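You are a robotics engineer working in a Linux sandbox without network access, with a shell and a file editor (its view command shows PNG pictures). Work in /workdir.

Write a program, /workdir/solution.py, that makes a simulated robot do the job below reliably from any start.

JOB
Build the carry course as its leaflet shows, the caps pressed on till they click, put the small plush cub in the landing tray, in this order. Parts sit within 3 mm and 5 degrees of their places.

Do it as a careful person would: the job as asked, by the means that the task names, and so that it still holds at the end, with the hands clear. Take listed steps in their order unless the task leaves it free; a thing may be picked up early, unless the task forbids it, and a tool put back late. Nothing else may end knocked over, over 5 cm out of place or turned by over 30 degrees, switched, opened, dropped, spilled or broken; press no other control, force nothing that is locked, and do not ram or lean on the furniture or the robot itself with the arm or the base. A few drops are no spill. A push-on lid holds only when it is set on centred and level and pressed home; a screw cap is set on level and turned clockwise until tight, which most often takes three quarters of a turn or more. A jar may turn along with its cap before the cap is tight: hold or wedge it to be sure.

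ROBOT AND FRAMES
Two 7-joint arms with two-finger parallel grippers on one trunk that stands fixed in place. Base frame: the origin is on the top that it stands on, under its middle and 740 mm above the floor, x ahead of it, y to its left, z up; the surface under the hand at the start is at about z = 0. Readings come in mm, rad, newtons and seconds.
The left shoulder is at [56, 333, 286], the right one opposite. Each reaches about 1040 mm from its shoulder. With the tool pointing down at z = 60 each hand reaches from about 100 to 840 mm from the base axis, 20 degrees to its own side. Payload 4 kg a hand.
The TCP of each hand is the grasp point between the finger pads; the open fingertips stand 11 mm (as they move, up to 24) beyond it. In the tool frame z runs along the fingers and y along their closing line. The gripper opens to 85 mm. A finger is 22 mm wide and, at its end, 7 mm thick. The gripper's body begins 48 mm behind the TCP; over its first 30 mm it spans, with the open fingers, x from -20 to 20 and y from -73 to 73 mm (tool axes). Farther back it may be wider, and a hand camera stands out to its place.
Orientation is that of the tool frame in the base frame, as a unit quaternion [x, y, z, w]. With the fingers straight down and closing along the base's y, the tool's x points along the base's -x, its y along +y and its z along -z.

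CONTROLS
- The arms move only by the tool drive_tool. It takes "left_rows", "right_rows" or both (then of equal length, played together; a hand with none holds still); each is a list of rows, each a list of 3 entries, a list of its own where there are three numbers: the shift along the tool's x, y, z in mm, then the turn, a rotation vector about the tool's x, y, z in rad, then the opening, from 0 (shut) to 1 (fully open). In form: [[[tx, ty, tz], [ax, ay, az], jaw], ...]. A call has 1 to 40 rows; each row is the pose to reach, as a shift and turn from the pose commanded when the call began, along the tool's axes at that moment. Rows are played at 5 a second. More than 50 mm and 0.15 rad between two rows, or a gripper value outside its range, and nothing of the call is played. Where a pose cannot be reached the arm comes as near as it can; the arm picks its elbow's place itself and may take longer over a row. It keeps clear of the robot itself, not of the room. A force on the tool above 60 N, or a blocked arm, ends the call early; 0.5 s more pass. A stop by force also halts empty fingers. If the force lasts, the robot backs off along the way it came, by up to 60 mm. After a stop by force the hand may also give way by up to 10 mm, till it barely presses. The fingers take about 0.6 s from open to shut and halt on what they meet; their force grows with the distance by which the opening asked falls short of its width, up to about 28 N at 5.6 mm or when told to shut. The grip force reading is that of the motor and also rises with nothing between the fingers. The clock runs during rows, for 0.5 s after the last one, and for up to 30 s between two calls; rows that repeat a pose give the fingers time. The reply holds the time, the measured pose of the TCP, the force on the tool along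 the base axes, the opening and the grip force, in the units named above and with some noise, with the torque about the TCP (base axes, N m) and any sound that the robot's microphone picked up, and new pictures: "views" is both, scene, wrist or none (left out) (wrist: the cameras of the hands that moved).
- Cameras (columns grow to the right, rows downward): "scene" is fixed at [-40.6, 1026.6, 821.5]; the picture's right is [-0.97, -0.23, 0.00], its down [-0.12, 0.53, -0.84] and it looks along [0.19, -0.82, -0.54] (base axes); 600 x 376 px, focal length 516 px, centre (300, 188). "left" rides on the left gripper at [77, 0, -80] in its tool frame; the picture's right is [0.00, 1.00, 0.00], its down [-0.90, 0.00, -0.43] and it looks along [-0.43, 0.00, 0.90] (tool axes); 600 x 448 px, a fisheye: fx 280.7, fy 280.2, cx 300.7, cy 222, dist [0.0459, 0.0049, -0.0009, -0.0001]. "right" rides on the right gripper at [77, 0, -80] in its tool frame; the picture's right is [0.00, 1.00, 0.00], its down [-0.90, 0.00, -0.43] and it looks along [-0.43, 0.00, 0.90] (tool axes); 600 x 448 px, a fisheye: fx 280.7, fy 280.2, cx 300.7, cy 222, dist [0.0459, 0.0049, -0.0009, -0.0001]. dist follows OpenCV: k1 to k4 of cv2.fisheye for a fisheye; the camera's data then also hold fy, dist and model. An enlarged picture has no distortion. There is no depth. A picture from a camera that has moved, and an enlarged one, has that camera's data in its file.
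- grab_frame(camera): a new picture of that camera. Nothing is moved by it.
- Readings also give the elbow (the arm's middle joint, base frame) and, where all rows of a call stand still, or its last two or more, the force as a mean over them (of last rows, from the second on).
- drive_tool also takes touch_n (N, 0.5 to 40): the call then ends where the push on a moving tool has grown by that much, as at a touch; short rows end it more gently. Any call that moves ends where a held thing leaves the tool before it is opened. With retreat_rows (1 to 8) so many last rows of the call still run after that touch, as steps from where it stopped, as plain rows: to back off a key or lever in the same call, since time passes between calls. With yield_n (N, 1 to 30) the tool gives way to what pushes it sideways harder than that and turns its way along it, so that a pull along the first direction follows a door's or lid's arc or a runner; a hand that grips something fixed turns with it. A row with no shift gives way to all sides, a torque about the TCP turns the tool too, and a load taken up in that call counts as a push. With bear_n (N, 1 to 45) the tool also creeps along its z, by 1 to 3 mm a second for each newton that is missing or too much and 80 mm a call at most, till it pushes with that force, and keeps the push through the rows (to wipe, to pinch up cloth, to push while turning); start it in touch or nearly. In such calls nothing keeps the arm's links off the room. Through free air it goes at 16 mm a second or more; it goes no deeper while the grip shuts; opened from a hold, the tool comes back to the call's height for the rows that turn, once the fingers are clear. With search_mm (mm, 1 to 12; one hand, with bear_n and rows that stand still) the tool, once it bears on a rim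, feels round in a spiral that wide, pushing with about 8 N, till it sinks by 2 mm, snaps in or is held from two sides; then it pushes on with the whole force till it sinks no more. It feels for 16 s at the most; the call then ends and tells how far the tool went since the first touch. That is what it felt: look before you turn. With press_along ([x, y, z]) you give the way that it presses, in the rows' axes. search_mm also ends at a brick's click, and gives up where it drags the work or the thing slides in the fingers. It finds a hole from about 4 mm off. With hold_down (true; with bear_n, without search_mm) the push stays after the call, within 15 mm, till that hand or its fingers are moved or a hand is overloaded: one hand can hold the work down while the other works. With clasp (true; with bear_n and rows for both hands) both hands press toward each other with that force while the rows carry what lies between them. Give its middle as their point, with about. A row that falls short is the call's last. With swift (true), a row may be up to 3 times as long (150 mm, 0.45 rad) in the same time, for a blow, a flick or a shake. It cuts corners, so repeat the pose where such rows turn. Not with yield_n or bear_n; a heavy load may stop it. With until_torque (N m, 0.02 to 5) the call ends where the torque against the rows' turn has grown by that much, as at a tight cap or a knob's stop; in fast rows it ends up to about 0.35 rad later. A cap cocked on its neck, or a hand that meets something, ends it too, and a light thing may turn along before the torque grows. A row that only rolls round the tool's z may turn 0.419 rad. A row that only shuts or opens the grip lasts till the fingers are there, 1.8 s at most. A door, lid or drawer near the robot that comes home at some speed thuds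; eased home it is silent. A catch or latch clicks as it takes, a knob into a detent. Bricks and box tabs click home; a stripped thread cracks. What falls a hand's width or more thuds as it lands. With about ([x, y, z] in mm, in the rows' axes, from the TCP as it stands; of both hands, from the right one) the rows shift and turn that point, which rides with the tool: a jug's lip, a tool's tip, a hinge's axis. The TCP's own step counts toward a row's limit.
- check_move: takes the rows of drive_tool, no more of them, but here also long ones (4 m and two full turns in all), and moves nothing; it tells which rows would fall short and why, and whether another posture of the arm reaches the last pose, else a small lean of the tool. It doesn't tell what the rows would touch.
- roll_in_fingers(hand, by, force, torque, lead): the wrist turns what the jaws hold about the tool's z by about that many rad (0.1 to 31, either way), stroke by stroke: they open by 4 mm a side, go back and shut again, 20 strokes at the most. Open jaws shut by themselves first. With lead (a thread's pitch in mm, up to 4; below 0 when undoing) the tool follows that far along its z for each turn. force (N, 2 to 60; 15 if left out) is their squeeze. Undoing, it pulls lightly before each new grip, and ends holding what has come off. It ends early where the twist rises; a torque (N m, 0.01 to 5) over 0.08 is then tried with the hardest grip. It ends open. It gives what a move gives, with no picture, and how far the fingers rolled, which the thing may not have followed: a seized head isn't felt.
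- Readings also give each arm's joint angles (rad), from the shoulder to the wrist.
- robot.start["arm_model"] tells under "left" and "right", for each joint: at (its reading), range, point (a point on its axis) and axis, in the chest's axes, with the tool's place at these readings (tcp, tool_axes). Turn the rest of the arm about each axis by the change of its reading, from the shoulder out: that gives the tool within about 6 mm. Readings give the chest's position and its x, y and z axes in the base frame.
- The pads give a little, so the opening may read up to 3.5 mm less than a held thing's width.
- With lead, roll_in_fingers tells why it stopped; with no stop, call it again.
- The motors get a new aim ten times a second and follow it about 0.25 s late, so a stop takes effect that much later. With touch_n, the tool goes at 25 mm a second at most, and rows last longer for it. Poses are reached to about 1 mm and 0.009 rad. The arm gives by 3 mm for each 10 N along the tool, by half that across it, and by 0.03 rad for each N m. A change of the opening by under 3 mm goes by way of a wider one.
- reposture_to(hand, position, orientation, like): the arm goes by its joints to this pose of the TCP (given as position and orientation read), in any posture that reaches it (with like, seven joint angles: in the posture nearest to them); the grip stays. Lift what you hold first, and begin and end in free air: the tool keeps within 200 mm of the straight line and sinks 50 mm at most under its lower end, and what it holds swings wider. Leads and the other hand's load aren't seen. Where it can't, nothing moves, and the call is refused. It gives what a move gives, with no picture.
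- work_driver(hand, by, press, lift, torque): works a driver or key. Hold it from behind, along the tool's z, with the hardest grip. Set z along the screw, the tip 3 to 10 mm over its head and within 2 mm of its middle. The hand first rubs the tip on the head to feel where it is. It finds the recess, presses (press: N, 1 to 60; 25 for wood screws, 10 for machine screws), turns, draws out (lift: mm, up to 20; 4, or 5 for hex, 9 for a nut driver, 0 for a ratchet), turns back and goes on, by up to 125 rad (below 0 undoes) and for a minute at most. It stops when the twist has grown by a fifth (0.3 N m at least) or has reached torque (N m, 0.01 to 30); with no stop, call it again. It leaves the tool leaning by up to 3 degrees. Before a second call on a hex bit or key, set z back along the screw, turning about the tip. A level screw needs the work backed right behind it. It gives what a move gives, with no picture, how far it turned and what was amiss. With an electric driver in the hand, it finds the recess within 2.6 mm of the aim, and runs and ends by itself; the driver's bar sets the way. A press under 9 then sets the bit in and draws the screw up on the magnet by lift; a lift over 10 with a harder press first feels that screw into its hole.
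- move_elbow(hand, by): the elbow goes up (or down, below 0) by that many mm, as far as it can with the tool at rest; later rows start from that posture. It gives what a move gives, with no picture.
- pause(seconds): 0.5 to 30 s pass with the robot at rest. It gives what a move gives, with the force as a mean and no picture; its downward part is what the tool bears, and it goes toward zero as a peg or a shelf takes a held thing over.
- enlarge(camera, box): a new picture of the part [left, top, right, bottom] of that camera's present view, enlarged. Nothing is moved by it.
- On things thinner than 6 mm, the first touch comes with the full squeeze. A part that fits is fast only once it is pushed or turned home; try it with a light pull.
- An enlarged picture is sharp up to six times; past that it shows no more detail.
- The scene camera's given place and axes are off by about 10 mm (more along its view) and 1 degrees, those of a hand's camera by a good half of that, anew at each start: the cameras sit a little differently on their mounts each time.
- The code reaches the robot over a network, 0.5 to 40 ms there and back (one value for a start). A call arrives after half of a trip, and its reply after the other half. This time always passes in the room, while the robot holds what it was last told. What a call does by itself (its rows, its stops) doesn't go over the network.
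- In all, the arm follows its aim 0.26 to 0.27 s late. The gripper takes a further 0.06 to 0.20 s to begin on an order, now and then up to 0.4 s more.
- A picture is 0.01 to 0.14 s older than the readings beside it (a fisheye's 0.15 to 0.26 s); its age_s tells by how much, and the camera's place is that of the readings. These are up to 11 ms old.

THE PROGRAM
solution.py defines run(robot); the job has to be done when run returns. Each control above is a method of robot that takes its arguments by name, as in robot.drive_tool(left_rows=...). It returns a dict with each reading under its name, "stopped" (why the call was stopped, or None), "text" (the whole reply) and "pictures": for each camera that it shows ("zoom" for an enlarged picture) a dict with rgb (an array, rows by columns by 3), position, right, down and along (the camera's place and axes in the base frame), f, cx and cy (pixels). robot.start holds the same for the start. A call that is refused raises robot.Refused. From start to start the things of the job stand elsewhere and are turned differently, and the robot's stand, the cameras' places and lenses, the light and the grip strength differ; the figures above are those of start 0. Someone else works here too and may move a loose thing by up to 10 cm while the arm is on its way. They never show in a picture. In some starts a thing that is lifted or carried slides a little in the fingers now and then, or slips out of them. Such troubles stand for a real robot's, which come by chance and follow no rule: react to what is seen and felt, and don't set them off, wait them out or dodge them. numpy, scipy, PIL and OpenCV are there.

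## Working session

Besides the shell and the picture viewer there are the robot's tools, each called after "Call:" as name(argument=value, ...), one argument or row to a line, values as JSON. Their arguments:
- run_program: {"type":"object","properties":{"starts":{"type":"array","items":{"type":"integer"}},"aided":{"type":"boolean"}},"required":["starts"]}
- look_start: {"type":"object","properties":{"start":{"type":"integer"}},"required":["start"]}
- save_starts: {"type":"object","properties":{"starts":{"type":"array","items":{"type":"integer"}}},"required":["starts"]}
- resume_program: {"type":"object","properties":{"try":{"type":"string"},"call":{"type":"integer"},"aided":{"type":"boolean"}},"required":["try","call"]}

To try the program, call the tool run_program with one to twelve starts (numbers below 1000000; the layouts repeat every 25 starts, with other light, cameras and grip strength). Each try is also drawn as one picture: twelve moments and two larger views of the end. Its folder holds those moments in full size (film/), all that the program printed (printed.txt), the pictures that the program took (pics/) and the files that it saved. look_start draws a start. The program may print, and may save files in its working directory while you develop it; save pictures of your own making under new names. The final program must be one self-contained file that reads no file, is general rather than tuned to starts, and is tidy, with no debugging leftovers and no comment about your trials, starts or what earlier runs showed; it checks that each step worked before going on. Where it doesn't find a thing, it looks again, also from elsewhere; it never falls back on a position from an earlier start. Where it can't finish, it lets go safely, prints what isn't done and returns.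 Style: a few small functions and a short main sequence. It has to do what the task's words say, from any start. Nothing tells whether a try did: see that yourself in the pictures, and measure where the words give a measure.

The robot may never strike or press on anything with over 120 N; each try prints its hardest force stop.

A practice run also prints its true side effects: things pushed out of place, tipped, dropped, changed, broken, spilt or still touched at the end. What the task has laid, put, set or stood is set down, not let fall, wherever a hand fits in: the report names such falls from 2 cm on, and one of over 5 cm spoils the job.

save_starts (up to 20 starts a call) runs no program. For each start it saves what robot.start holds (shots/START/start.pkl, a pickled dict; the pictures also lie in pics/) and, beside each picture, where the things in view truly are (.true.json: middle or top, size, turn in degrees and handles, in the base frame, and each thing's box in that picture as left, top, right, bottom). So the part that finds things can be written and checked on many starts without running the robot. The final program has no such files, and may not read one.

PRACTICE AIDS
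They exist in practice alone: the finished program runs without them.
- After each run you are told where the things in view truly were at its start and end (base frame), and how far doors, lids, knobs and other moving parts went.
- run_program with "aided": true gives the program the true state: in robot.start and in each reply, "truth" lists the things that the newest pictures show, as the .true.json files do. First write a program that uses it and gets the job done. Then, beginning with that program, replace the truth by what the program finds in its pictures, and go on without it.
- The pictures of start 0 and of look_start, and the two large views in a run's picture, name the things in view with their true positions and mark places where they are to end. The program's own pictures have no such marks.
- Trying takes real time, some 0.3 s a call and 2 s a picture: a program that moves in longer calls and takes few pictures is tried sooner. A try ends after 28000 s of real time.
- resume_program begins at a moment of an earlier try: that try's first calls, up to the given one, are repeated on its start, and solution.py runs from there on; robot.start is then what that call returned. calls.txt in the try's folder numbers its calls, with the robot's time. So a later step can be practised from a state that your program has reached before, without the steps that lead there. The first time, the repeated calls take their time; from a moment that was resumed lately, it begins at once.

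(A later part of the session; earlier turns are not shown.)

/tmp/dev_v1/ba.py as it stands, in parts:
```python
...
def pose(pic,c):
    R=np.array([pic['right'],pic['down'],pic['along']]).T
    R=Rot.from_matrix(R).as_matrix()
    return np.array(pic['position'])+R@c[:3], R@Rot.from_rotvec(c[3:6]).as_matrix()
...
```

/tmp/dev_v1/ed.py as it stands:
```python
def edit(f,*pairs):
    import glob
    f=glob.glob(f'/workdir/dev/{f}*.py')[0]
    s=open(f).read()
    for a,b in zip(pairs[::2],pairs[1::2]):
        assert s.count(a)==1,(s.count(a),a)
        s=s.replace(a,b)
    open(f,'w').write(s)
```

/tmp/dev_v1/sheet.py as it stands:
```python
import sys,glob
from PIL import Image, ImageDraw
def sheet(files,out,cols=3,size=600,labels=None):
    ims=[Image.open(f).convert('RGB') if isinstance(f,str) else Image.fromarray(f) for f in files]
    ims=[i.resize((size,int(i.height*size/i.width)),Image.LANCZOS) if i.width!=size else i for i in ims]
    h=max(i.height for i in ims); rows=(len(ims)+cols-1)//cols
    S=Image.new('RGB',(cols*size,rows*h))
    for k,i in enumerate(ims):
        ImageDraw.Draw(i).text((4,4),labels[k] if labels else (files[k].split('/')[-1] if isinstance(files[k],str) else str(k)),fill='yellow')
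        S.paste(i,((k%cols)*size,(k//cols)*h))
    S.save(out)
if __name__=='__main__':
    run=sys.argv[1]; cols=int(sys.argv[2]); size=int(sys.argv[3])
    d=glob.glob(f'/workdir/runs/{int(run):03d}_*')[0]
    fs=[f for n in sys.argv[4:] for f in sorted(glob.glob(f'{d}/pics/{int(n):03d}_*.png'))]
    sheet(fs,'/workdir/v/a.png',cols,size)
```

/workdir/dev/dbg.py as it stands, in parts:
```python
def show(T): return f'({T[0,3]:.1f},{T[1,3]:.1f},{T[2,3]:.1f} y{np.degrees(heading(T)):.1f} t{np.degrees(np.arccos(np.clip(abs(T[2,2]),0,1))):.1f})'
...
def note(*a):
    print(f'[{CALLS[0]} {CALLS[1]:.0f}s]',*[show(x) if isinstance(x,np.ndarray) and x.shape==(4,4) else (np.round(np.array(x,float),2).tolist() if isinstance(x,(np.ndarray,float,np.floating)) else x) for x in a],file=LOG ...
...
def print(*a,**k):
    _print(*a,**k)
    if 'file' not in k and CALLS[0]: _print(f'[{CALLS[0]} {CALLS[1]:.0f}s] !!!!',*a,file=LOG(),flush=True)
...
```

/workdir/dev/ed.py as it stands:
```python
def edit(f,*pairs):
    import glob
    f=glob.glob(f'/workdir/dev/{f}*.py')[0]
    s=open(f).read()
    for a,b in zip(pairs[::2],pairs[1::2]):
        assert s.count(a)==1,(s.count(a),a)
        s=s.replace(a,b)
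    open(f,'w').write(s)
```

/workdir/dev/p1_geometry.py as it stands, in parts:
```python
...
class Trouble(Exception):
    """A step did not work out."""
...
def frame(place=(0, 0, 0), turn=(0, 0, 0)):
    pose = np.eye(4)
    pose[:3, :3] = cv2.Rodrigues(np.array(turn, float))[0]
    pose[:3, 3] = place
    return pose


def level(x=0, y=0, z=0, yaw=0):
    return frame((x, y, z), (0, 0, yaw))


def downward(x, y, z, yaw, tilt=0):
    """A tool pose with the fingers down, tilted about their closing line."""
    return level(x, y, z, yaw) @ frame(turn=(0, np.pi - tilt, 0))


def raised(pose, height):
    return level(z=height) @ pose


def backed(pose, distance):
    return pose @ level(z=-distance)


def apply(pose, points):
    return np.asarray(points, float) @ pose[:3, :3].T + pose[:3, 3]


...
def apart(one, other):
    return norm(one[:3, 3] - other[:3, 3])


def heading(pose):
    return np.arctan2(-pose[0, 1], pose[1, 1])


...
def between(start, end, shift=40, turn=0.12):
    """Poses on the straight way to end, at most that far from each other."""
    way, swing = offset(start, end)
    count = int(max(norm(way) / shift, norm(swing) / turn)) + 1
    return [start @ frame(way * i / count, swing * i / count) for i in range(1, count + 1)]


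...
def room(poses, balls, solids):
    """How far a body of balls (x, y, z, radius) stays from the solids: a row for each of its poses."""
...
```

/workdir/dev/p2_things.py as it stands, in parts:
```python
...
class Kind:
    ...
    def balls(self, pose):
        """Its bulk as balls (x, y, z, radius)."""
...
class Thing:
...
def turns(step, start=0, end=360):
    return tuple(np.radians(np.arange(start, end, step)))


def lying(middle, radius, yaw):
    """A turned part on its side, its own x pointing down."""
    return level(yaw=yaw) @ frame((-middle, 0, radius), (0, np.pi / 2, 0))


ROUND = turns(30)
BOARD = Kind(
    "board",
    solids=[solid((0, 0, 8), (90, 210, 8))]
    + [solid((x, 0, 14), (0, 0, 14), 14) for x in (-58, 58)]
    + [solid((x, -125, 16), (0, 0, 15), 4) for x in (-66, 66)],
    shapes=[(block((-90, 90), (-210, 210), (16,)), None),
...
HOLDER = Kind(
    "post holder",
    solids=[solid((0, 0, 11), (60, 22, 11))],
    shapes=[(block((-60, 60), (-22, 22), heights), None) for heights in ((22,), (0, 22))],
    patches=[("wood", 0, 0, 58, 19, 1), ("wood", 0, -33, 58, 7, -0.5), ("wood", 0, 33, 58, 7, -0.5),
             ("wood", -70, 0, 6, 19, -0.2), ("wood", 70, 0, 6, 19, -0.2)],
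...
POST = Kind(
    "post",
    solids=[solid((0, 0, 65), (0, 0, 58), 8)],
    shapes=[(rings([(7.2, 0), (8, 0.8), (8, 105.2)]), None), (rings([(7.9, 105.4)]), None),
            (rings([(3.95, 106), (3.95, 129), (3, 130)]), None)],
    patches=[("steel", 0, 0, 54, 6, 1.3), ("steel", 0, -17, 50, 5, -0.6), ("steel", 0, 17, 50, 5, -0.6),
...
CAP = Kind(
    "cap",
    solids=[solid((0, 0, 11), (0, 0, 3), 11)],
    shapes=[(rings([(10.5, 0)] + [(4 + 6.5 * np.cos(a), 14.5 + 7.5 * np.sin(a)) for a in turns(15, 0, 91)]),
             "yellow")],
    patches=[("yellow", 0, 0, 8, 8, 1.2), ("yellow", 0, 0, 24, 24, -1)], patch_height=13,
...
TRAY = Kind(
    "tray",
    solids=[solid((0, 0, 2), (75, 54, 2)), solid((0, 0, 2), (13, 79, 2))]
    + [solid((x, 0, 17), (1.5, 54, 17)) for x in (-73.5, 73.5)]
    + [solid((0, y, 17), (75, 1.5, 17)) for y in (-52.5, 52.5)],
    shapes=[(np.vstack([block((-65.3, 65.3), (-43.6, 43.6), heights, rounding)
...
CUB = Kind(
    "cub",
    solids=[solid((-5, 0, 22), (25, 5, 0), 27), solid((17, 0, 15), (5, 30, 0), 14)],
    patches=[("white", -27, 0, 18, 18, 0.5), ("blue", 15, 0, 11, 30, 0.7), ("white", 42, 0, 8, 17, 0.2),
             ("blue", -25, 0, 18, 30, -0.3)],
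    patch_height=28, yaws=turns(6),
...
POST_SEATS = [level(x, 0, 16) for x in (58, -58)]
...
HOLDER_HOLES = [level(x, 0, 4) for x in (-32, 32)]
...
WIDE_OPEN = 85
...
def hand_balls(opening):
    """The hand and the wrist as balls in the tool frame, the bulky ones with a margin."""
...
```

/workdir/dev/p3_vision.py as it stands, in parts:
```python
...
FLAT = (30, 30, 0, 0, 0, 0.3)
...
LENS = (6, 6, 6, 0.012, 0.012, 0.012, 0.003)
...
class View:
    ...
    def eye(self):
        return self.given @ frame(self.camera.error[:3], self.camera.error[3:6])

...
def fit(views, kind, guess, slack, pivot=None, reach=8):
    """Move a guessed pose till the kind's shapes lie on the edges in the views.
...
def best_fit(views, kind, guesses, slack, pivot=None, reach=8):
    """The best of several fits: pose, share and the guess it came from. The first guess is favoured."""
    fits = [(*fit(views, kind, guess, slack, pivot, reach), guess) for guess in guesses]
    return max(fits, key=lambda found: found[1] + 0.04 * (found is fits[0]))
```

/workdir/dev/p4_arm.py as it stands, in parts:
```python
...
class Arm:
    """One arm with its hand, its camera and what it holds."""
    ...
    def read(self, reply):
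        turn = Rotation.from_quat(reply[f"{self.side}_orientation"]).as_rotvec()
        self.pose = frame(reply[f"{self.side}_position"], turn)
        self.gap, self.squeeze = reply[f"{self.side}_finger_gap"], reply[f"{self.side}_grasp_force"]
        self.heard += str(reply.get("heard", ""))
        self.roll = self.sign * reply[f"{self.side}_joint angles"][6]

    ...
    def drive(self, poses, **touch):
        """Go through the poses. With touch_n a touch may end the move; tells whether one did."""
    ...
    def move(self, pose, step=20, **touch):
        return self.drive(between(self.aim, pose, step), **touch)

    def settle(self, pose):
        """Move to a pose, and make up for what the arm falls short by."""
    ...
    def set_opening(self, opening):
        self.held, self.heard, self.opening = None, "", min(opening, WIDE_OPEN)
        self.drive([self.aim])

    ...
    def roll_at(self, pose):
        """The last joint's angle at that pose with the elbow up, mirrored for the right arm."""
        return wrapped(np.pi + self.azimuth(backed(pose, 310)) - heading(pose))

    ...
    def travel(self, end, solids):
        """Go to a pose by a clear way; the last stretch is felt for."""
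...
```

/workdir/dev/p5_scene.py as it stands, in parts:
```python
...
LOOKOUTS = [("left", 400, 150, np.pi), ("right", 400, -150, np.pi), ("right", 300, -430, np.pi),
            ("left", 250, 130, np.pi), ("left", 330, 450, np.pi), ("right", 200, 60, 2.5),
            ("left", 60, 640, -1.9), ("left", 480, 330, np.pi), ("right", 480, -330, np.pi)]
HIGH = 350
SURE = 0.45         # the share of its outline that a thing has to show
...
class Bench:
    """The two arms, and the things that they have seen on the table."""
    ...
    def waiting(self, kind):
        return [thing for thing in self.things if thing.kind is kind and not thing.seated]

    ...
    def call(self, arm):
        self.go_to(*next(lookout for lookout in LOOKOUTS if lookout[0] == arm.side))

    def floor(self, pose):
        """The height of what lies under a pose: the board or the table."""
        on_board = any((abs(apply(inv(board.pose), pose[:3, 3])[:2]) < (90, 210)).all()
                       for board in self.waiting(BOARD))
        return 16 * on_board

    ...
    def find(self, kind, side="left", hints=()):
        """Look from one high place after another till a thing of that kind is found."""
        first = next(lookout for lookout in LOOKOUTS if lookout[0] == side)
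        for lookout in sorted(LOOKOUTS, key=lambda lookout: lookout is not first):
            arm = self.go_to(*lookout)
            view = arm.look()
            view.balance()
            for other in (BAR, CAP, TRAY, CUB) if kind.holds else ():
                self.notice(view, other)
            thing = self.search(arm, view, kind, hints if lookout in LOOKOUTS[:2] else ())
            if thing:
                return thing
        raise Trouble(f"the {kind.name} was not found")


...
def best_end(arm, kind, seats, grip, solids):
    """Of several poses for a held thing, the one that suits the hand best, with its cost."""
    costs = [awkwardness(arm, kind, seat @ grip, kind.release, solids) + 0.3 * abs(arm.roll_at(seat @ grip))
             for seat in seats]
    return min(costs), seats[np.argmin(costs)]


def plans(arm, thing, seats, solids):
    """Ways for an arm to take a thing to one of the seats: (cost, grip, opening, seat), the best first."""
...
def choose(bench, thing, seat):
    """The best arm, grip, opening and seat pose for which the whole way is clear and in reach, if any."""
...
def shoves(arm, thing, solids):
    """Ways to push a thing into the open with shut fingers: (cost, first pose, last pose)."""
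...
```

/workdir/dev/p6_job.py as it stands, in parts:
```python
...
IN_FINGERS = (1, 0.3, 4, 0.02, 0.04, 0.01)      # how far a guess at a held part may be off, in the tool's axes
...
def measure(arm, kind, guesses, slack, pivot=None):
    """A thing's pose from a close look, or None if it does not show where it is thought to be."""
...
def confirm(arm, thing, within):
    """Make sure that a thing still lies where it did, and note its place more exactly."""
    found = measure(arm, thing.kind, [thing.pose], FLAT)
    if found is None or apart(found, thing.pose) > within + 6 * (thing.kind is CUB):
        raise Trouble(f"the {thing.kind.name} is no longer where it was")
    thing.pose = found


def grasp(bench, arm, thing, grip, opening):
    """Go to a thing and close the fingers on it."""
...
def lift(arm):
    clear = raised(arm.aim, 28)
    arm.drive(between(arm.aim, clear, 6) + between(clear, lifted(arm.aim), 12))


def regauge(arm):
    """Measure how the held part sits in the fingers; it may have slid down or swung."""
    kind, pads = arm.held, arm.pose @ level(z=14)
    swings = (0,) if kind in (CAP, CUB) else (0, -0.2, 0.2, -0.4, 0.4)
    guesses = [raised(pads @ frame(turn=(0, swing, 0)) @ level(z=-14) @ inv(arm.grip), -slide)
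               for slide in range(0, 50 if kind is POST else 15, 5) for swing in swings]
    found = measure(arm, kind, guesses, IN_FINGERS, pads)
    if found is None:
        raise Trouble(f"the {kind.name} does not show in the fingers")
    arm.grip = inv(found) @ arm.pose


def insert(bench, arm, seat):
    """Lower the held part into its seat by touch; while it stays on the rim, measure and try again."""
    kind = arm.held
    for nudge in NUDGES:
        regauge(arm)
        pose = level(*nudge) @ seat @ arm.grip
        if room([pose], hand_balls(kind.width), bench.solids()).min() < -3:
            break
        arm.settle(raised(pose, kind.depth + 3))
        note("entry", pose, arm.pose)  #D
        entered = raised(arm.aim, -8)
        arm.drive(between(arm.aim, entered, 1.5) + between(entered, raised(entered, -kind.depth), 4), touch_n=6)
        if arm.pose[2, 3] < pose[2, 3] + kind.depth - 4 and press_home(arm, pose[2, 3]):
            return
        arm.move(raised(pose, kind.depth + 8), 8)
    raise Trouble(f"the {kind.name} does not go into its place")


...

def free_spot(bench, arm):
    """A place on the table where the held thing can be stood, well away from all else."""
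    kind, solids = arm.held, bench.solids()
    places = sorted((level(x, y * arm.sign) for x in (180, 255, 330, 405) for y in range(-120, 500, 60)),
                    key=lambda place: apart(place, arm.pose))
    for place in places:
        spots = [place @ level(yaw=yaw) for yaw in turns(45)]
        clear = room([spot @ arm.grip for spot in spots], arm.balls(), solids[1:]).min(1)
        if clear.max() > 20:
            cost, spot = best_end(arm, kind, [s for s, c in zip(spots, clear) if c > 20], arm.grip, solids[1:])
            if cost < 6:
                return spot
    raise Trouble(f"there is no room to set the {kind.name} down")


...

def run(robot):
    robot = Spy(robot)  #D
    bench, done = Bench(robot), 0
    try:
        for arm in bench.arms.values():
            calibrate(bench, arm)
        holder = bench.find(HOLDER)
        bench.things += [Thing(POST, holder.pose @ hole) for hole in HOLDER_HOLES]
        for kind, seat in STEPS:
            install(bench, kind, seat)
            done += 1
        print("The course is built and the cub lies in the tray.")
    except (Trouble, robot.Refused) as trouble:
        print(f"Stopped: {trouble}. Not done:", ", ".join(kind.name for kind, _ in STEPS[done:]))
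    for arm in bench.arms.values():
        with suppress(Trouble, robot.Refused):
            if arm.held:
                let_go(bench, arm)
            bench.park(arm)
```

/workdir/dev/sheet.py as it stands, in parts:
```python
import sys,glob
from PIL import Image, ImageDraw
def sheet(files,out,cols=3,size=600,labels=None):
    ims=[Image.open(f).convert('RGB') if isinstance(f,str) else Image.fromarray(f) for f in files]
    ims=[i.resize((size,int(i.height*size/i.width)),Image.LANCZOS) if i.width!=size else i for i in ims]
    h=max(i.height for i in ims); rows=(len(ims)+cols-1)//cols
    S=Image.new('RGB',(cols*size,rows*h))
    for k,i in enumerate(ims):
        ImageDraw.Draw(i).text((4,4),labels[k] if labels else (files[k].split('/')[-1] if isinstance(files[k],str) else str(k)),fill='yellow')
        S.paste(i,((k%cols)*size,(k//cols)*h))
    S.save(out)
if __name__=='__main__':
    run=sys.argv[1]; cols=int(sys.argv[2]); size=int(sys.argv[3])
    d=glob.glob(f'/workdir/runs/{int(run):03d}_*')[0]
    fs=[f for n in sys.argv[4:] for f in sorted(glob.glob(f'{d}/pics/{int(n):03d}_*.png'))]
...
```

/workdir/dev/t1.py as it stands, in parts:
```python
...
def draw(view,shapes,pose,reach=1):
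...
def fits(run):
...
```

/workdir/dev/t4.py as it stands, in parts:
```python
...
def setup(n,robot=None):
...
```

View /workdir/v/a.png

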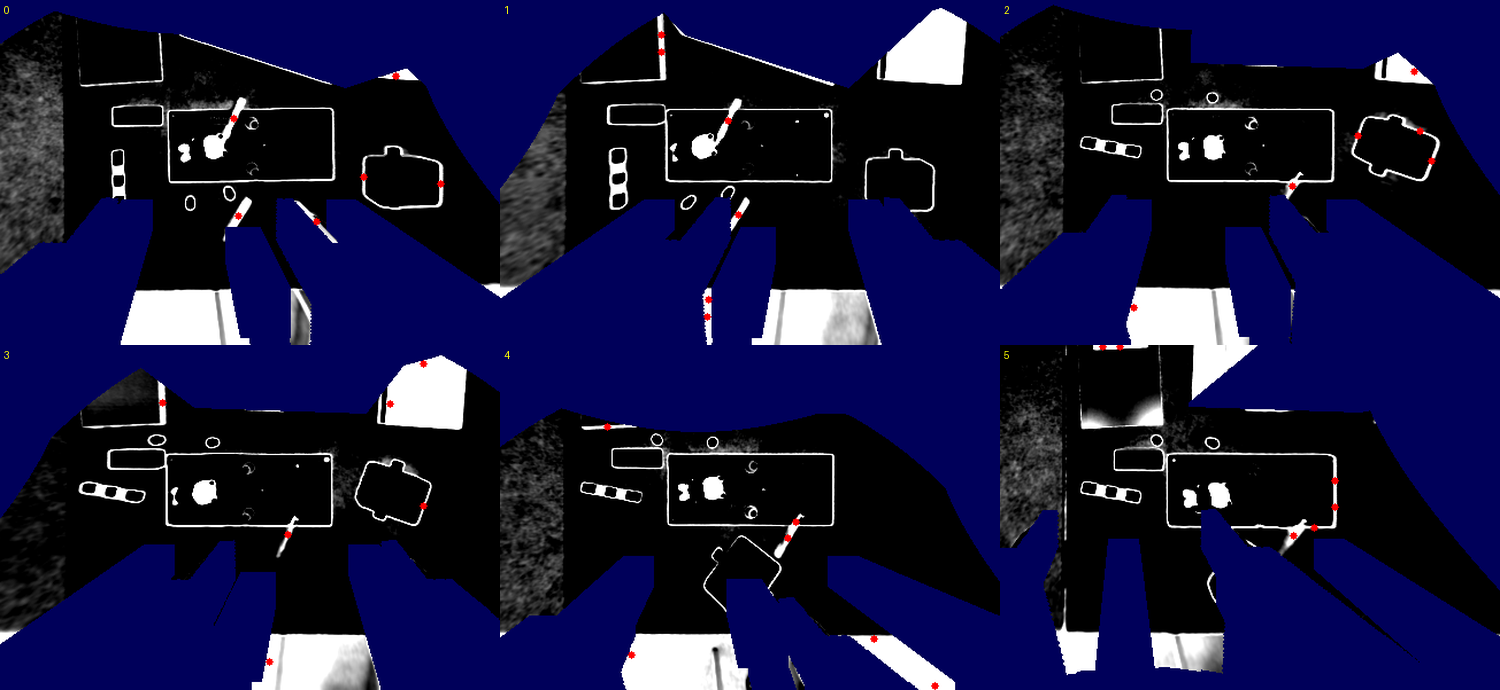

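```bash
cd /workdir; cat > dev/t8.py <<'EOF'
exec(open('dev/t1.py').read())
ims=[]
for run,calls in (('018_start32',(90,95,107,193)),('018_start40',None),('012_start4',None)):
    F=[e for e in fits(run) if e['kind']=='post' and len(e['guesses'])>20 and (calls is None or e['call'] in calls)][:4]
    for e in F:
        V=e['views'](); ims.append(draw(V[0],POST.shapes,e['out'][0]))
        print(run,e['call'],show(e['guesses'][0]),show(e['out'][0]),round(e['out'][1],2))
sheet(ims,'v/a.png',4,450)
EOF
python3 dev/t8.py
```

```text
018_start32 90 (378.0,2.7,62.3 y120.1 t0.1) (370.8,18.7,48.8 y119.9 t11.9) 0.77
018_start32 95 (376.9,2.7,48.2 y119.7 t0.5) (367.1,19.9,50.5 y119.5 t11.7) 0.73
018_start32 107 (379.0,-0.8,48.7 y119.6 t0.3) (378.3,0.7,51.0 y119.6 t0.4) 0.67
018_start32 193 (377.7,0.1,65.7 y-30.2 t0.1) (377.1,1.8,65.4 y-30.2 t0.2) 0.86
018_start40 89 (379.0,-0.8,65.8 y120.8 t0.3) (363.8,13.8,54.9 y121.9 t17.1) 0.47
018_start40 133 (379.9,-1.9,66.6 y31.0 t0.1) (366.6,10.3,49.4 y31.2 t15.7) 0.49
018_start40 139 (380.0,0.6,48.4 y30.6 t0.3) (385.1,-6.0,49.7 y30.5 t4.1) 0.57
018_start40 145 (379.3,-0.6,48.6 y30.6 t0.1) (379.3,-0.8,50.0 y30.6 t0.4) 0.59
```

View /workdir/v/a.png

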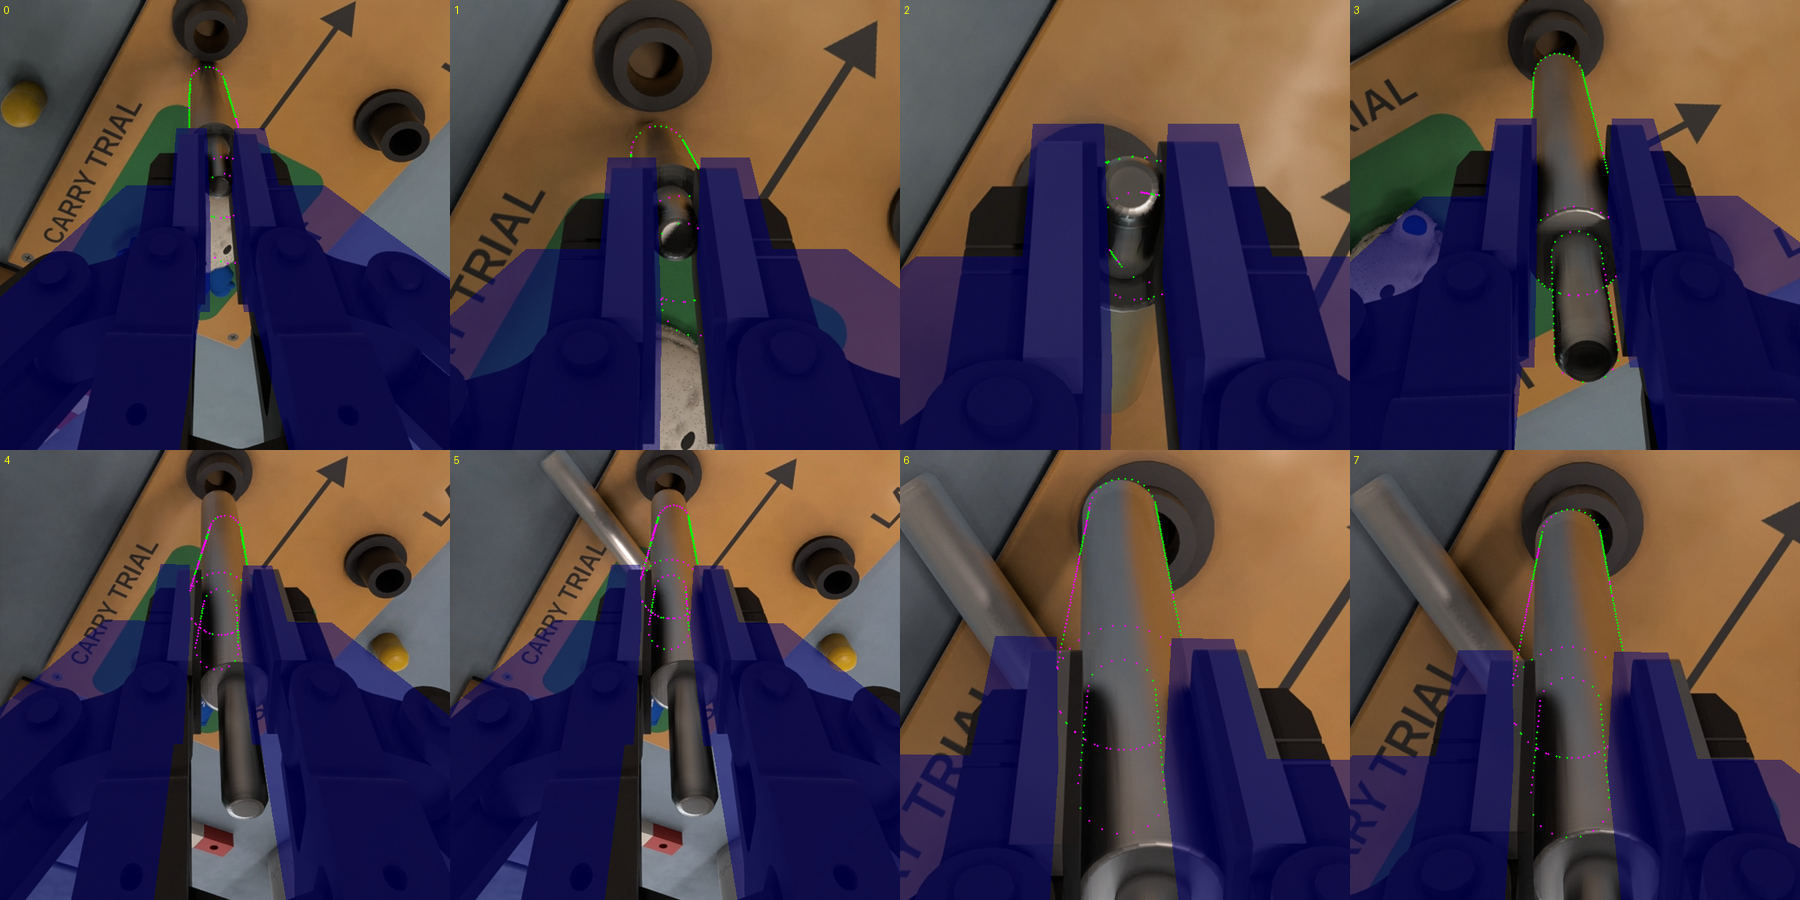

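```bash
cd /workdir; cat > dev/t8.py <<'EOF'
exec(open('dev/t1.py').read())
ims=[]
for run,calls in (('018_start32',(90,95)),):
    F=[e for e in fits(run) if e['kind']=='post' and len(e['guesses'])>20 and (calls is None or e['call'] in calls)][:4]
    for e in F:
        V=e['views'](); pads=e['pivot']; tool=pads@level(z=-14); g0=e['guesses'][0]
        res=[]
        for slide in range(0,65,4):
            for sw in (0,-.2,.2):
                g=pads@frame(turn=(0,sw,0))@inv(pads)@g0@level(z=-slide)
                p,s=fit(V,POST,g,IN_FINGERS,pads)
                res.append((s,slide,sw,p,(inv(p)@tool)[2,3]-24))
        res.sort(key=lambda r:-r[0])
        for r in res[:8]: print(e['call'],round(r[0],2),r[1],r[2],show(r[3]),'tip',round(r[4]))
        ok=[r for r in res if r[4]>104]
        for r in ok[:4]: print('   thin',round(r[0],2),r[1],r[2],show(r[3]),'tip',round(r[4]))
        ims+=[draw(V[0],POST.shapes,r[3]) for r in ok[:2]]
sheet(ims,'v/a.png',4,450)
EOF
python3 dev/t8.py
```

```text
90 0.91 28 -0.2 (369.7,20.6,34.8 y119.9 t10.5) tip 101
90 0.91 44 -0.2 (368.4,22.9,19.4 y119.9 t10.4) tip 117
90 0.91 48 -0.2 (368.3,23.1,18.6 y119.9 t10.3) tip 118
90 0.91 32 -0.2 (369.5,20.9,34.3 y119.9 t10.5) tip 102
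90 0.87 52 -0.2 (368.3,23.1,17.8 y119.9 t10.1) tip 119
90 0.86 40 -0.2 (368.4,23.0,20.8 y119.9 t10.8) tip 116
90 0.83 24 -0.2 (370.4,19.4,40.5 y119.9 t9.9) tip 96
90 0.82 36 -0.2 (369.1,21.8,25.8 y119.9 t10.3) tip 110
   thin 0.91 44 -0.2 (368.4,22.9,19.4 y119.9 t10.4) tip 117
   thin 0.91 48 -0.2 (368.3,23.1,18.6 y119.9 t10.3) tip 118
   thin 0.87 52 -0.2 (368.3,23.1,17.8 y119.9 t10.1) tip 119
   thin 0.86 40 -0.2 (368.4,23.0,20.8 y119.9 t10.8) tip 116
95 0.78 28 -0.2 (362.8,25.6,22.3 y119.6 t12.5) tip 114
95 0.77 32 -0.2 (362.5,26.1,19.9 y119.6 t12.4) tip 117
95 0.75 24 -0.2 (363.3,25.0,26.4 y119.6 t12.7) tip 110
95 0.74 0 -0.2 (367.0,19.9,50.6 y119.5 t11.8) tip 85
95 0.74 36 -0.2 (362.2,26.5,17.2 y119.6 t12.2) tip 120
95 0.74 20 -0.2 (363.6,24.6,29.1 y119.6 t13.0) tip 107
95 0.69 12 -0.2 (364.1,23.8,34.6 y119.6 t13.7) tip 102
95 0.68 4 -0.2 (366.2,20.9,46.5 y119.6 t12.2) tip 89
   thin 0.78 28 -0.2 (362.8,25.6,22.3 y119.6 t12.5) tip 114
   thin 0.77 32 -0.2 (362.5,26.1,19.9 y119.6 t12.4) tip 117
   thin 0.75 24 -0.2 (363.3,25.0,26.4 y119.6 t12.7) tip 110
   thin 0.74 36 -0.2 (362.2,26.5,17.2 y119.6 t12.2) tip 120
```

View /workdir/v/a.png

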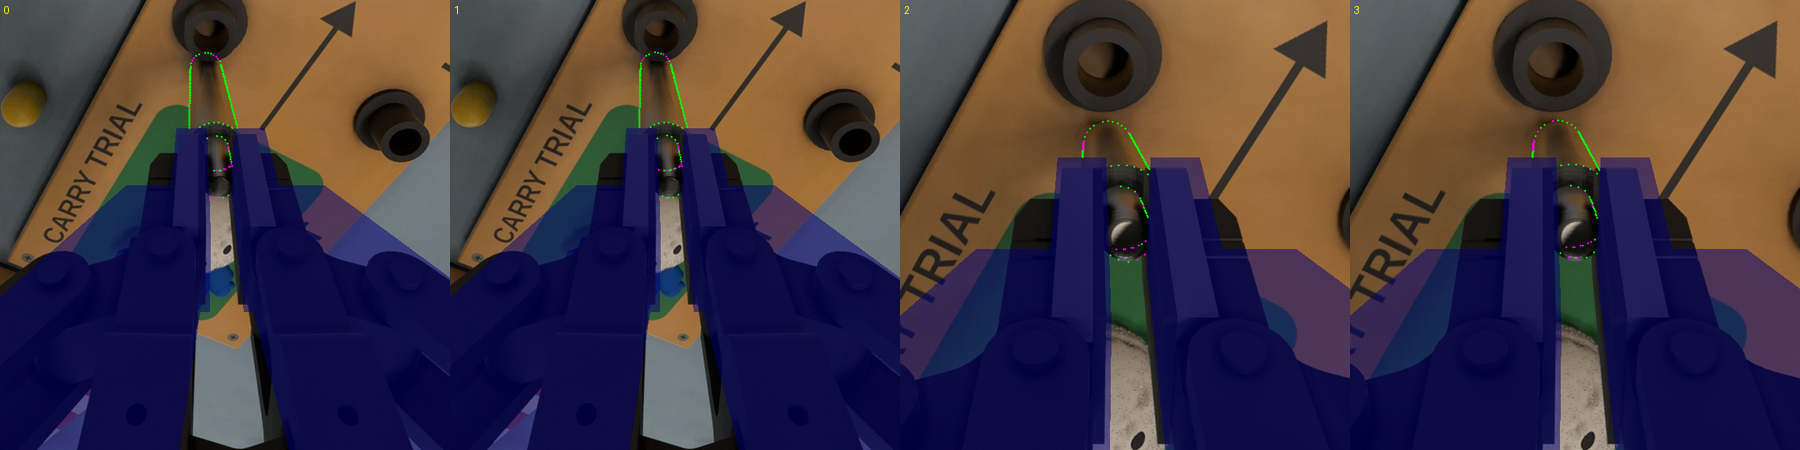

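```bash
cd /workdir; cp -r dev dev_v2_backup; cat > /tmp/e1.py <<'EOF'
import sys; sys.path.insert(0,'dev')
from ed import edit
edit('p2_',
'''    depth: float = 0        # how far it slides into its seat
''','''    depth: float = 0        # how far it slides into its seat
    sag: float = 0          # extra room under it, in case it slides down in the fingers
''',
'''    rests=[lying(middle, 8, yaw) for middle in (48, 60) for yaw in (0, np.pi)],
    holds=[(0, 0, yaw) for yaw in ROUND] + [(-8.5, 0, yaw) for yaw in (0, np.pi)],
    tip_heights=(72, 52), openings=(38, 26), width=16, release=36, depth=24, alike=ROUND, count=2)''',
'''    rests=[lying(middle, 8, yaw) for middle in (48, 60) for yaw in (0, np.pi)]
    + [level(x) for x in (-54, -42, -30, 30, 42, 54)],
    holds=[(0, 0, yaw) for yaw in ROUND] + [(x, 0, yaw) for x in (-8.5, -4.5) for yaw in (0, np.pi)],
    tip_heights=(72, 52), openings=(38, 26), width=16, release=36, depth=24, sag=40, alike=ROUND, count=2)''',
'''    return np.vstack([hand_balls(kind.width), kind.balls(inv(grip))])''',
'''    return np.vstack([hand_balls(kind.width)] + [kind.balls(inv(grip) @ level(z=-z)) for z in {0, kind.sag}])''')
edit('p4_',
'''        self.held, self.heard, self.opening = None, "", min(opening, WIDE_OPEN)
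        self.drive([self.aim])
''','''        self.held, self.heard, self.opening = None, "", min(opening, WIDE_OPEN)
        try:
            self.drive([self.aim])
        except Trouble:     # a slip may be reported a call late
            self.drive([self.aim])
''')
edit('p5_',
'''    arm.board, share, _ = best_fit(views, BOARD, [board.pose], FLAT + LENS)
''','''    arm.board = board.pose
    for reach in (20, 8, 4):
        arm.board, share, _ = best_fit(views, BOARD, [arm.board], FLAT + LENS, reach=reach)
''',
'''    if share < SURE:
        raise Trouble(f"the {arm.side} camera could not''','''    if share < 0.7:
        raise Trouble(f"the {arm.side} camera could not''',
'''TILTS = np.radians([0, -12, 12, -24, 24, -36, 36, -46, 46, -56, 56])''',
'''TILTS = np.radians([0] + [sense * tilt for tilt in (12, 24, 36, 46, 56, 70, 90) for sense in (-1, 1)])''',
'''    return raised(pose, kind.depth + 26)''','''    return raised(pose, kind.depth + kind.sag + 26)''')
EOF
python3 /tmp/e1.py; grep -h "chosen" runs/01[458]*/log.txt | awk '{print int($5)}' | sort -n | uniq -c | tr '\n' ';'; echo; grep -h "measure" runs/01[58]*/log.txt | awk '{k=$4; print k, int($NF*10)/10}' | sort | uniq -c | tr '\n' ';'; echo; grep -h "located" runs/01[58]*/log.txt | awk '{k=$4; print k, int($NF*10)/10}' | sort | uniq -c | tr '\n' ';'
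```

```text
     32 0;      6 1;      1 3;      9 4;      1 5;     12 6;     15 7;     12 8;      4 9;      7 10;      3 11;      1 12;      8 13;      1 14;      1 15;      1 16;      1 17;      1 20;      1 22;      1 23;      1 29;      4 30;      1 52;
      1 cap 0.2;      2 cap 0.3;      2 cap 0.4;     10 cap 0.5;     14 cap 0.6;     44 cap 0.7;     20 cap 0.8;     14 cap 0.9;     15 cap 1;      1 crossbar 0.6;      4 crossbar 0.8;     33 crossbar 0.9;     16 crossbar 1;      3 post 0.2;      7 post 0.3;      2 post 0.4;     11 post 0.5;      7 post 0.6;     26 post 0.7;    109 post 0.8;      3 post 0.9;      2 tray 0;      2 tray 0.3;      1 tray 0.4;      7 tray 0.5;     10 tray 0.6;      5 tray 0.7;      9 tray 0.8;      7 tray 0.9;      4 tray 1;
      2 cap 0.2;      2 cap 0.3;      2 cap 0.4;      8 cap 0.5;      9 cap 0.6;      3 cap 0.7;      6 cap 0.8;     14 cap 0.9;      1 cap 1;      4 crossbar 0.7;      9 crossbar 0.8;      2 crossbar 0.9;      5 post 0.2;     10 post 0.3;      1 post 0.5;      2 post 0.6;     24 post 0.7;      8 post 0.8;      1 tray 0.4;      7 tray 0.6;      1 tray 0.7;      4 tray 0.8;
```

```bash
cd /workdir; cat > /tmp/e2.py <<'EOF'
import sys; sys.path.insert(0,'dev')
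from ed import edit
s=open('dev/p6_job.py').read()
def section(a,b): return s[s.index(a):s.index(b)]
edit('p6_',
section('def regauge','def insert'),
'''def on_spigot(grip):
    return apply(grip, [(-11, 0, 24), (11, 0, 24)])[:, 2].min() > 104


def regauge(arm):
    """Measure how the held part sits in the fingers; it may have slid down or swung."""
    kind, pads = arm.held, arm.pose @ level(z=14)
    swings = (0,) if kind in (CAP, CUB) else (0, -0.2, 0.2, -0.4, 0.4)
    guesses = [pads @ frame(turn=(0, swing, 0)) @ level(z=-14) @ inv(arm.grip) @ level(z=-slide)
               for swing in swings for slide in range(0, kind.sag + 16, 5)]
    if kind is POST:
        guesses = [guess for guess in guesses if on_spigot(inv(guess) @ arm.pose) == (arm.gap < 12)] or guesses
    found = measure(arm, kind, guesses, IN_FINGERS, pads)
    if found is None:
        raise Trouble(f"the {kind.name} does not show in the fingers")
    arm.grip = inv(found) @ arm.pose


''',
'''between(entered, raised(entered, -kind.depth), 4), touch_n=6)''','''between(entered, raised(entered, -kind.depth - 12), 4), touch_n=6)''',
section('def free_spot','def run('),
'''def free_spots(bench, kind, near, rest=level()):
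    """Poses in which a thing could rest well away from all else, place by place and the nearest first."""
    places = (level(x, y) for x, y in product(range(170, 441, 50), range(-425, 426, 50)))
    for place in sorted(places, key=lambda place: apart(place, near)):
        spots = [raised(place, bench.floor(place)) @ level(yaw=yaw) @ rest for yaw in turns(30)]
        clear = room([raised(spot, 30) for spot in spots], kind.balls(level()), bench.solids()[1:]).min(1)
        yield from (spot for spot, gap in zip(spots, clear) if gap > 28 and bench.bears(kind, spot))


def let_go(bench, arm, spot=None):
    """Set down what the hand still holds, on a free spot if it gets there, and draw back."""
    with suppress(Trouble):
        if arm.held:
            arm.move(raised(arm.aim, 40), 6)
            with suppress(Trouble):
                regauge(arm)
        if arm.held and spot is None:
            spot = next((spot for spot in free_spots(bench, arm.held, arm.pose)
                         if best_end(arm, arm.held, [spot], arm.grip, bench.solids()[1:])[0] < 12), None)
        if arm.held and spot is not None:
            arm.travel(raised(spot @ arm.grip, 35 + arm.held.sag), bench.solids())
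    with suppress(Trouble):
        if arm.held:
            arm.move(raised(arm.aim, -arm.aim[2, 3]), 3, touch_n=4)
    with suppress(Trouble):
        arm.set_opening(max(arm.opening, arm.gap + (40 if arm.held is CUB else 14)))
        if arm.pose[2, 3] < HIGH - 100:
            arm.move(backed(arm.aim, 50), 12, touch_n=15)
    return spot


def relay(bench, thing, seat):
    """Lay a thing that no hand can take to its seat on a spot from which one can; gives the spot, if any."""
    kind, solids = thing.kind, bench.solids(without=thing)
    if not any(plans(arm, thing, [thing.pose], solids) for arm in bench.arms.values()):
        return None
    rest = kind.rests[0 if thing.pose[2, 2] > 0.7 and kind is not POST else 1 % len(kind.rests)]
    for spot in islice(free_spots(bench, kind, thing.pose, rest), 40):
        plan = choose(bench, Thing(kind, spot), seat) and choose(bench, thing, inv(bench.board().pose) @ spot)
        if plan:
            arm, grip, opening, end = plan
            grasp(bench, arm, thing, grip, opening)
            lift(arm)
            return let_go(bench, arm, end)
    return None


def shove(bench, thing):
    """Push a thing slowly out of a corner in which the fingers cannot get round it."""
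    solids = bench.solids(without=thing)
    cost, first, last, arm = min(((*way, arm) for arm in bench.arms.values() for way in shoves(arm, thing, solids)),
                                 key=lambda way: way[0], default=(np.inf,) * 4)
    note("shove", cost, first, last)  #D
    if cost == np.inf:
        raise Trouble(f"no hand can get at the {thing.kind.name}")
    bench.call(arm)
    arm.set_opening(0)
    arm.travel(backed(first, 60), bench.solids())
    confirm(arm, thing, 6)
    arm.settle(backed(first, 25))
    arm.move(backed(arm.aim, -25), 4, touch_n=4)
    last, left = arm.aim @ inv(first) @ last, np.inf
    while arm.move(last, 2, touch_n=35) and apart(arm.pose, last) < left - 0.5:     # while it still gives way
        left = apart(arm.pose, last)
    arm.move(backed(arm.aim, 60), 10)


def install(bench, kind, seat):
    """Get one thing into its seat, beginning anew when something goes wrong."""
    holes = [holder.pose @ hole for holder in bench.waiting(HOLDER) for hole in HOLDER_HOLES if kind is POST]
    hints, cramped = [], False
    for _ in range(10):
        thing = bench.find(kind, "right" if kind is TRAY else "left", [h for h in hints if h is not None] + holes)
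        try:
            plan = None if cramped else choose(bench, thing, seat)
            if plan:
                arm, grip, opening, end = plan
                grasp(bench, arm, thing, grip, opening)
                hints = [end]
                return place(bench, arm, end)
            hints = [None if cramped else relay(bench, thing, seat)]
            if hints[0] is None:
                cramped = False
                shove(bench, thing)
        except Trouble as trouble:
            print(f"{trouble}; trying again")
            cramped = isinstance(trouble, Cramped)
            hints = [let_go(bench, arm) for arm in bench.arms.values()] + hints
    raise Trouble(f"the {kind.name} could not be put in its place")


''')
EOF
python3 /tmp/e2.py
```

```text
(no output)
```

```bash
cd /workdir; cat > /tmp/e3.py <<'EOF'
import sys; sys.path.insert(0,'dev')
from ed import edit
s=open('dev/p6_job.py').read()
def section(a,b): return s[s.index(a):s.index(b)]
edit('p6_',
section('def free_spots','def shove('),
'''def free_spots(bench, kind, near, rest=level()):
    """Poses in which a thing could rest on the table well away from all else, the nearest first."""
    board = bench.waiting(BOARD)[0]
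    spots = [board.pose @ level(x, y, 0, yaw) @ rest
             for x, y, yaw in product((-190, -140, -80, -20, 40), range(-420, 421, 60), turns(30))]
    clear = room(spots, kind.balls(level()), bench.solids()[1:]).min(1)
    return sorted((spot for spot, gap in zip(spots, clear) if gap > 35), key=lambda spot: apart(spot, near))


def let_go(bench, arm, spots=None):
    """Set down what the hand still holds, on a free spot if it gets there, and draw back; lists that spot."""
    used = []
    with suppress(Trouble):
        if arm.held:
            arm.move(raised(arm.aim, 40), 6)
            with suppress(Trouble):
                regauge(arm)
        if arm.held:
            used = spots or [*islice((spot for spot in free_spots(bench, arm.held, arm.pose) if best_end(
                arm, arm.held, [spot], arm.grip, bench.solids()[1:])[0] < 8), 1)]
        for spot in used:
            arm.travel(raised(spot @ arm.grip, 35 + arm.held.sag), bench.solids())
    with suppress(Trouble):
        if arm.held:
            arm.move(raised(arm.aim, -arm.aim[2, 3]), 3, touch_n=4)
    with suppress(Trouble):
        arm.set_opening(max(arm.opening, arm.gap + (40 if arm.held is CUB else 14)))
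        if arm.pose[2, 3] < HIGH - 100:
            arm.move(backed(arm.aim, 50), 12, touch_n=15)
    return used


def shift(bench, thing, seat):
    """Lay a thing that no hand can take to its seat on a spot from which one can; lists that spot."""
    kind, solids = thing.kind, bench.solids(without=thing)
    if any(plans(arm, thing, [thing.pose], solids) for arm in bench.arms.values()):
        rest = level() if thing.pose[2, 2] > 0.7 else lying(kind.solids[0][0][2, 3], kind.width / 2, 0)
        for spot in free_spots(bench, kind, thing.pose, rest)[:80]:
            plan = choose(bench, Thing(kind, spot), seat) and choose(bench, thing, inv(bench.waiting(BOARD)[0].pose) @ spot)
            if plan:
                arm, grip, opening, end = plan
                grasp(bench, arm, thing, grip, opening)
                lift(arm)
                return let_go(bench, arm, [end])
    return []


''',
section('    holes = [holder','    raise Trouble(f"the {kind.name} could not be put'),
'''    holes = [holder.pose @ hole for holder in bench.waiting(HOLDER) for hole in HOLDER_HOLES if kind is POST]
    hints, cramped = [], False
    for _ in range(10):
        thing = bench.find(kind, "right" if kind is TRAY else "left", hints + holes)
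        try:
            plan = None if cramped else choose(bench, thing, seat)
            if plan:
                arm, grip, opening, end = plan
                grasp(bench, arm, thing, grip, opening)
                hints = [end]
                return place(bench, arm, end)
            hints, cramped = [] if cramped else shift(bench, thing, seat), False
            if not hints:
                shove(bench, thing)
        except Trouble as trouble:
            print(f"{trouble}; trying again")
            cramped = isinstance(trouble, Cramped)
            for arm in bench.arms.values():
                hints = let_go(bench, arm) + hints
''')
edit('p5_','hints if lookout in LOOKOUTS[:2] else ()','hints')
EOF
python3 /tmp/e3.py; cat > dev/t6.py <<'EOF'
import sys; sys.path.insert(0,'dev')
exec(open('dev/t4.py').read().split("if __name__")[0])
def note(*a): pass
Arm.can_follow=lambda s,p: True
def call(b,a):
    lo=next(l for l in LOOKOUTS if l[0]==a.side); a.pose=a.aim=downward(*lo[1:3],HIGH,lo[3]); a.roll=a.roll_at(a.aim)
Bench.call=call
class Done(Exception): pass
def grasp(b,a,t,g,o): raise Done(a.side[0]+show(t.pose@g))
rng=np.random.default_rng(int(sys.argv[1])); res=[]
while len(res)<30:
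    n=int(rng.integers(20)); b=setup(n); b.things.remove(b.waiting(POST)[0])
    sp=level(rng.uniform(150,480),rng.uniform(-150,330),0,rng.uniform(0,6.28)); sp[2,3]=b.floor(sp)
    th=Thing(POST,sp@POST.rests[0]); sol=b.solids()
    if room([np.eye(4)],POST.balls(th.pose),sol).min()<-0.1: continue
    b.things.append(th); t=time.time()
    p=choose(b,th,POST_SEATS[0])
    if p: out='direct '+p[0].side[0]+show(th.pose@p[1])+show(p[3]@p[1])
    else:
        try: shift(b,th,POST_SEATS[0]); out='none; shove %.0f'%min([w[0] for a in b.arms.values() for w in shoves(a,th,b.solids(th))],default=np.inf)
        except Done as d: out=f'shift {d}'
    res.append(out); print(n,f'{sp[0,3]:.0f},{sp[1,3]:.0f},{np.degrees(heading(sp)):.0f}: {out} {time.time()-t:.0f}s',flush=True)
EOF
timeout 560 python3 dev/t6.py 0
```

```text
15 208,264,-165: shift r(174.1,255.4,26.5 y-165.2 t0.0) 6s
2 277,329,-7: shift r(311.3,324.3,30.5 y-7.1 t0.0) 7s
7 365,180,140: shift r(337.9,203.0,46.5 y139.9 t0.0) 3s
14 262,38,-40: none; shove 6 1s
16 169,11,54: direct l(196.6,49.0,28.1 y54.1 t34.0)(388.1,17.4,110.5 y-120.0 t56.0) 0s
9 284,-55,33: direct l(305.8,-40.4,44.1 y32.7 t34.0)(288.1,17.4,90.5 y-120.0 t56.0) 0s
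12 249,173,72: direct l(263.8,218.7,42.6 y-108.2 t44.0)(387.3,16.1,112.6 y60.0 t46.0) 0s
6 463,71,-87: none; shove inf 1s
1 392,191,-25: shift r(424.2,176.8,42.5 y-24.6 t0.0) 2s
13 155,265,-7: direct l(203.1,258.7,26.6 y173.1 t44.0)(387.3,16.1,112.6 y60.0 t46.0) 1s
18 155,214,-176: shift r(140.3,212.6,26.5 y-175.5 t0.0) 4s
14 457,-118,-57: direct r(471.0,-140.6,28.1 y-57.3 t34.0)(388.1,-17.4,90.5 y120.0 t56.0) 0s
12 264,57,-12: none; shove 6 1s
1 336,-26,87: direct l(338.0,20.7,44.1 y87.0 t34.0)(360.6,-10.1,110.5 y30.0 t56.0) 0s
17 254,-62,-43: direct r(288.1,-94.2,44.1 y136.7 t34.0)(378.0,-20.1,110.5 y-90.0 t56.0) 0s
2 281,287,-158: shift r(259.6,278.5,29.7 y-158.0 t20.0) 8s
11 179,321,-154: none; shove inf 1s
0 255,-60,-118: shift l(248.4,-73.2,42.5 y62.0 t0.0) 1s
6 278,-120,-99: shift l(272.7,-154.4,42.5 y81.2 t0.0) 1s
3 179,40,-46: direct r(211.5,6.3,44.1 y-45.7 t34.0)(260.6,10.1,110.5 y-30.0 t56.0) 0s
4 359,88,59: none; shove 9 1s
9 341,-55,-69: direct r(357.5,-98.8,28.1 y-69.2 t34.0)(260.6,10.1,110.5 y-30.0 t56.0) 0s
19 440,-108,-105: none; shove 3 1s
14 290,320,-10: shift r(304.7,317.8,26.5 y-9.5 t0.0) 7s
5 338,-105,141: direct r(302.2,-75.6,44.1 y-39.2 t34.0)(378.0,-20.1,110.5 y-90.0 t56.0) 1s
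12 343,-91,-24: direct r(367.7,-101.9,44.1 y156.0 t34.0)(378.0,-20.1,90.5 y-90.0 t56.0) 0s
12 163,192,-155: shift r(131.5,176.9,26.5 y-155.3 t0.0) 5s
10 266,-68,141: direct r(229.5,-38.6,44.1 y140.9 t34.0)(360.6,10.1,110.5 y-30.0 t56.0) 0s
19 399,61,-148: direct l(375.9,46.9,44.1 y-148.3 t34.0)(360.6,-10.1,90.5 y30.0 t56.0) 0s
12 178,184,118: shift r(171.3,197.4,26.5 y118.0 t0.0) 1s
```

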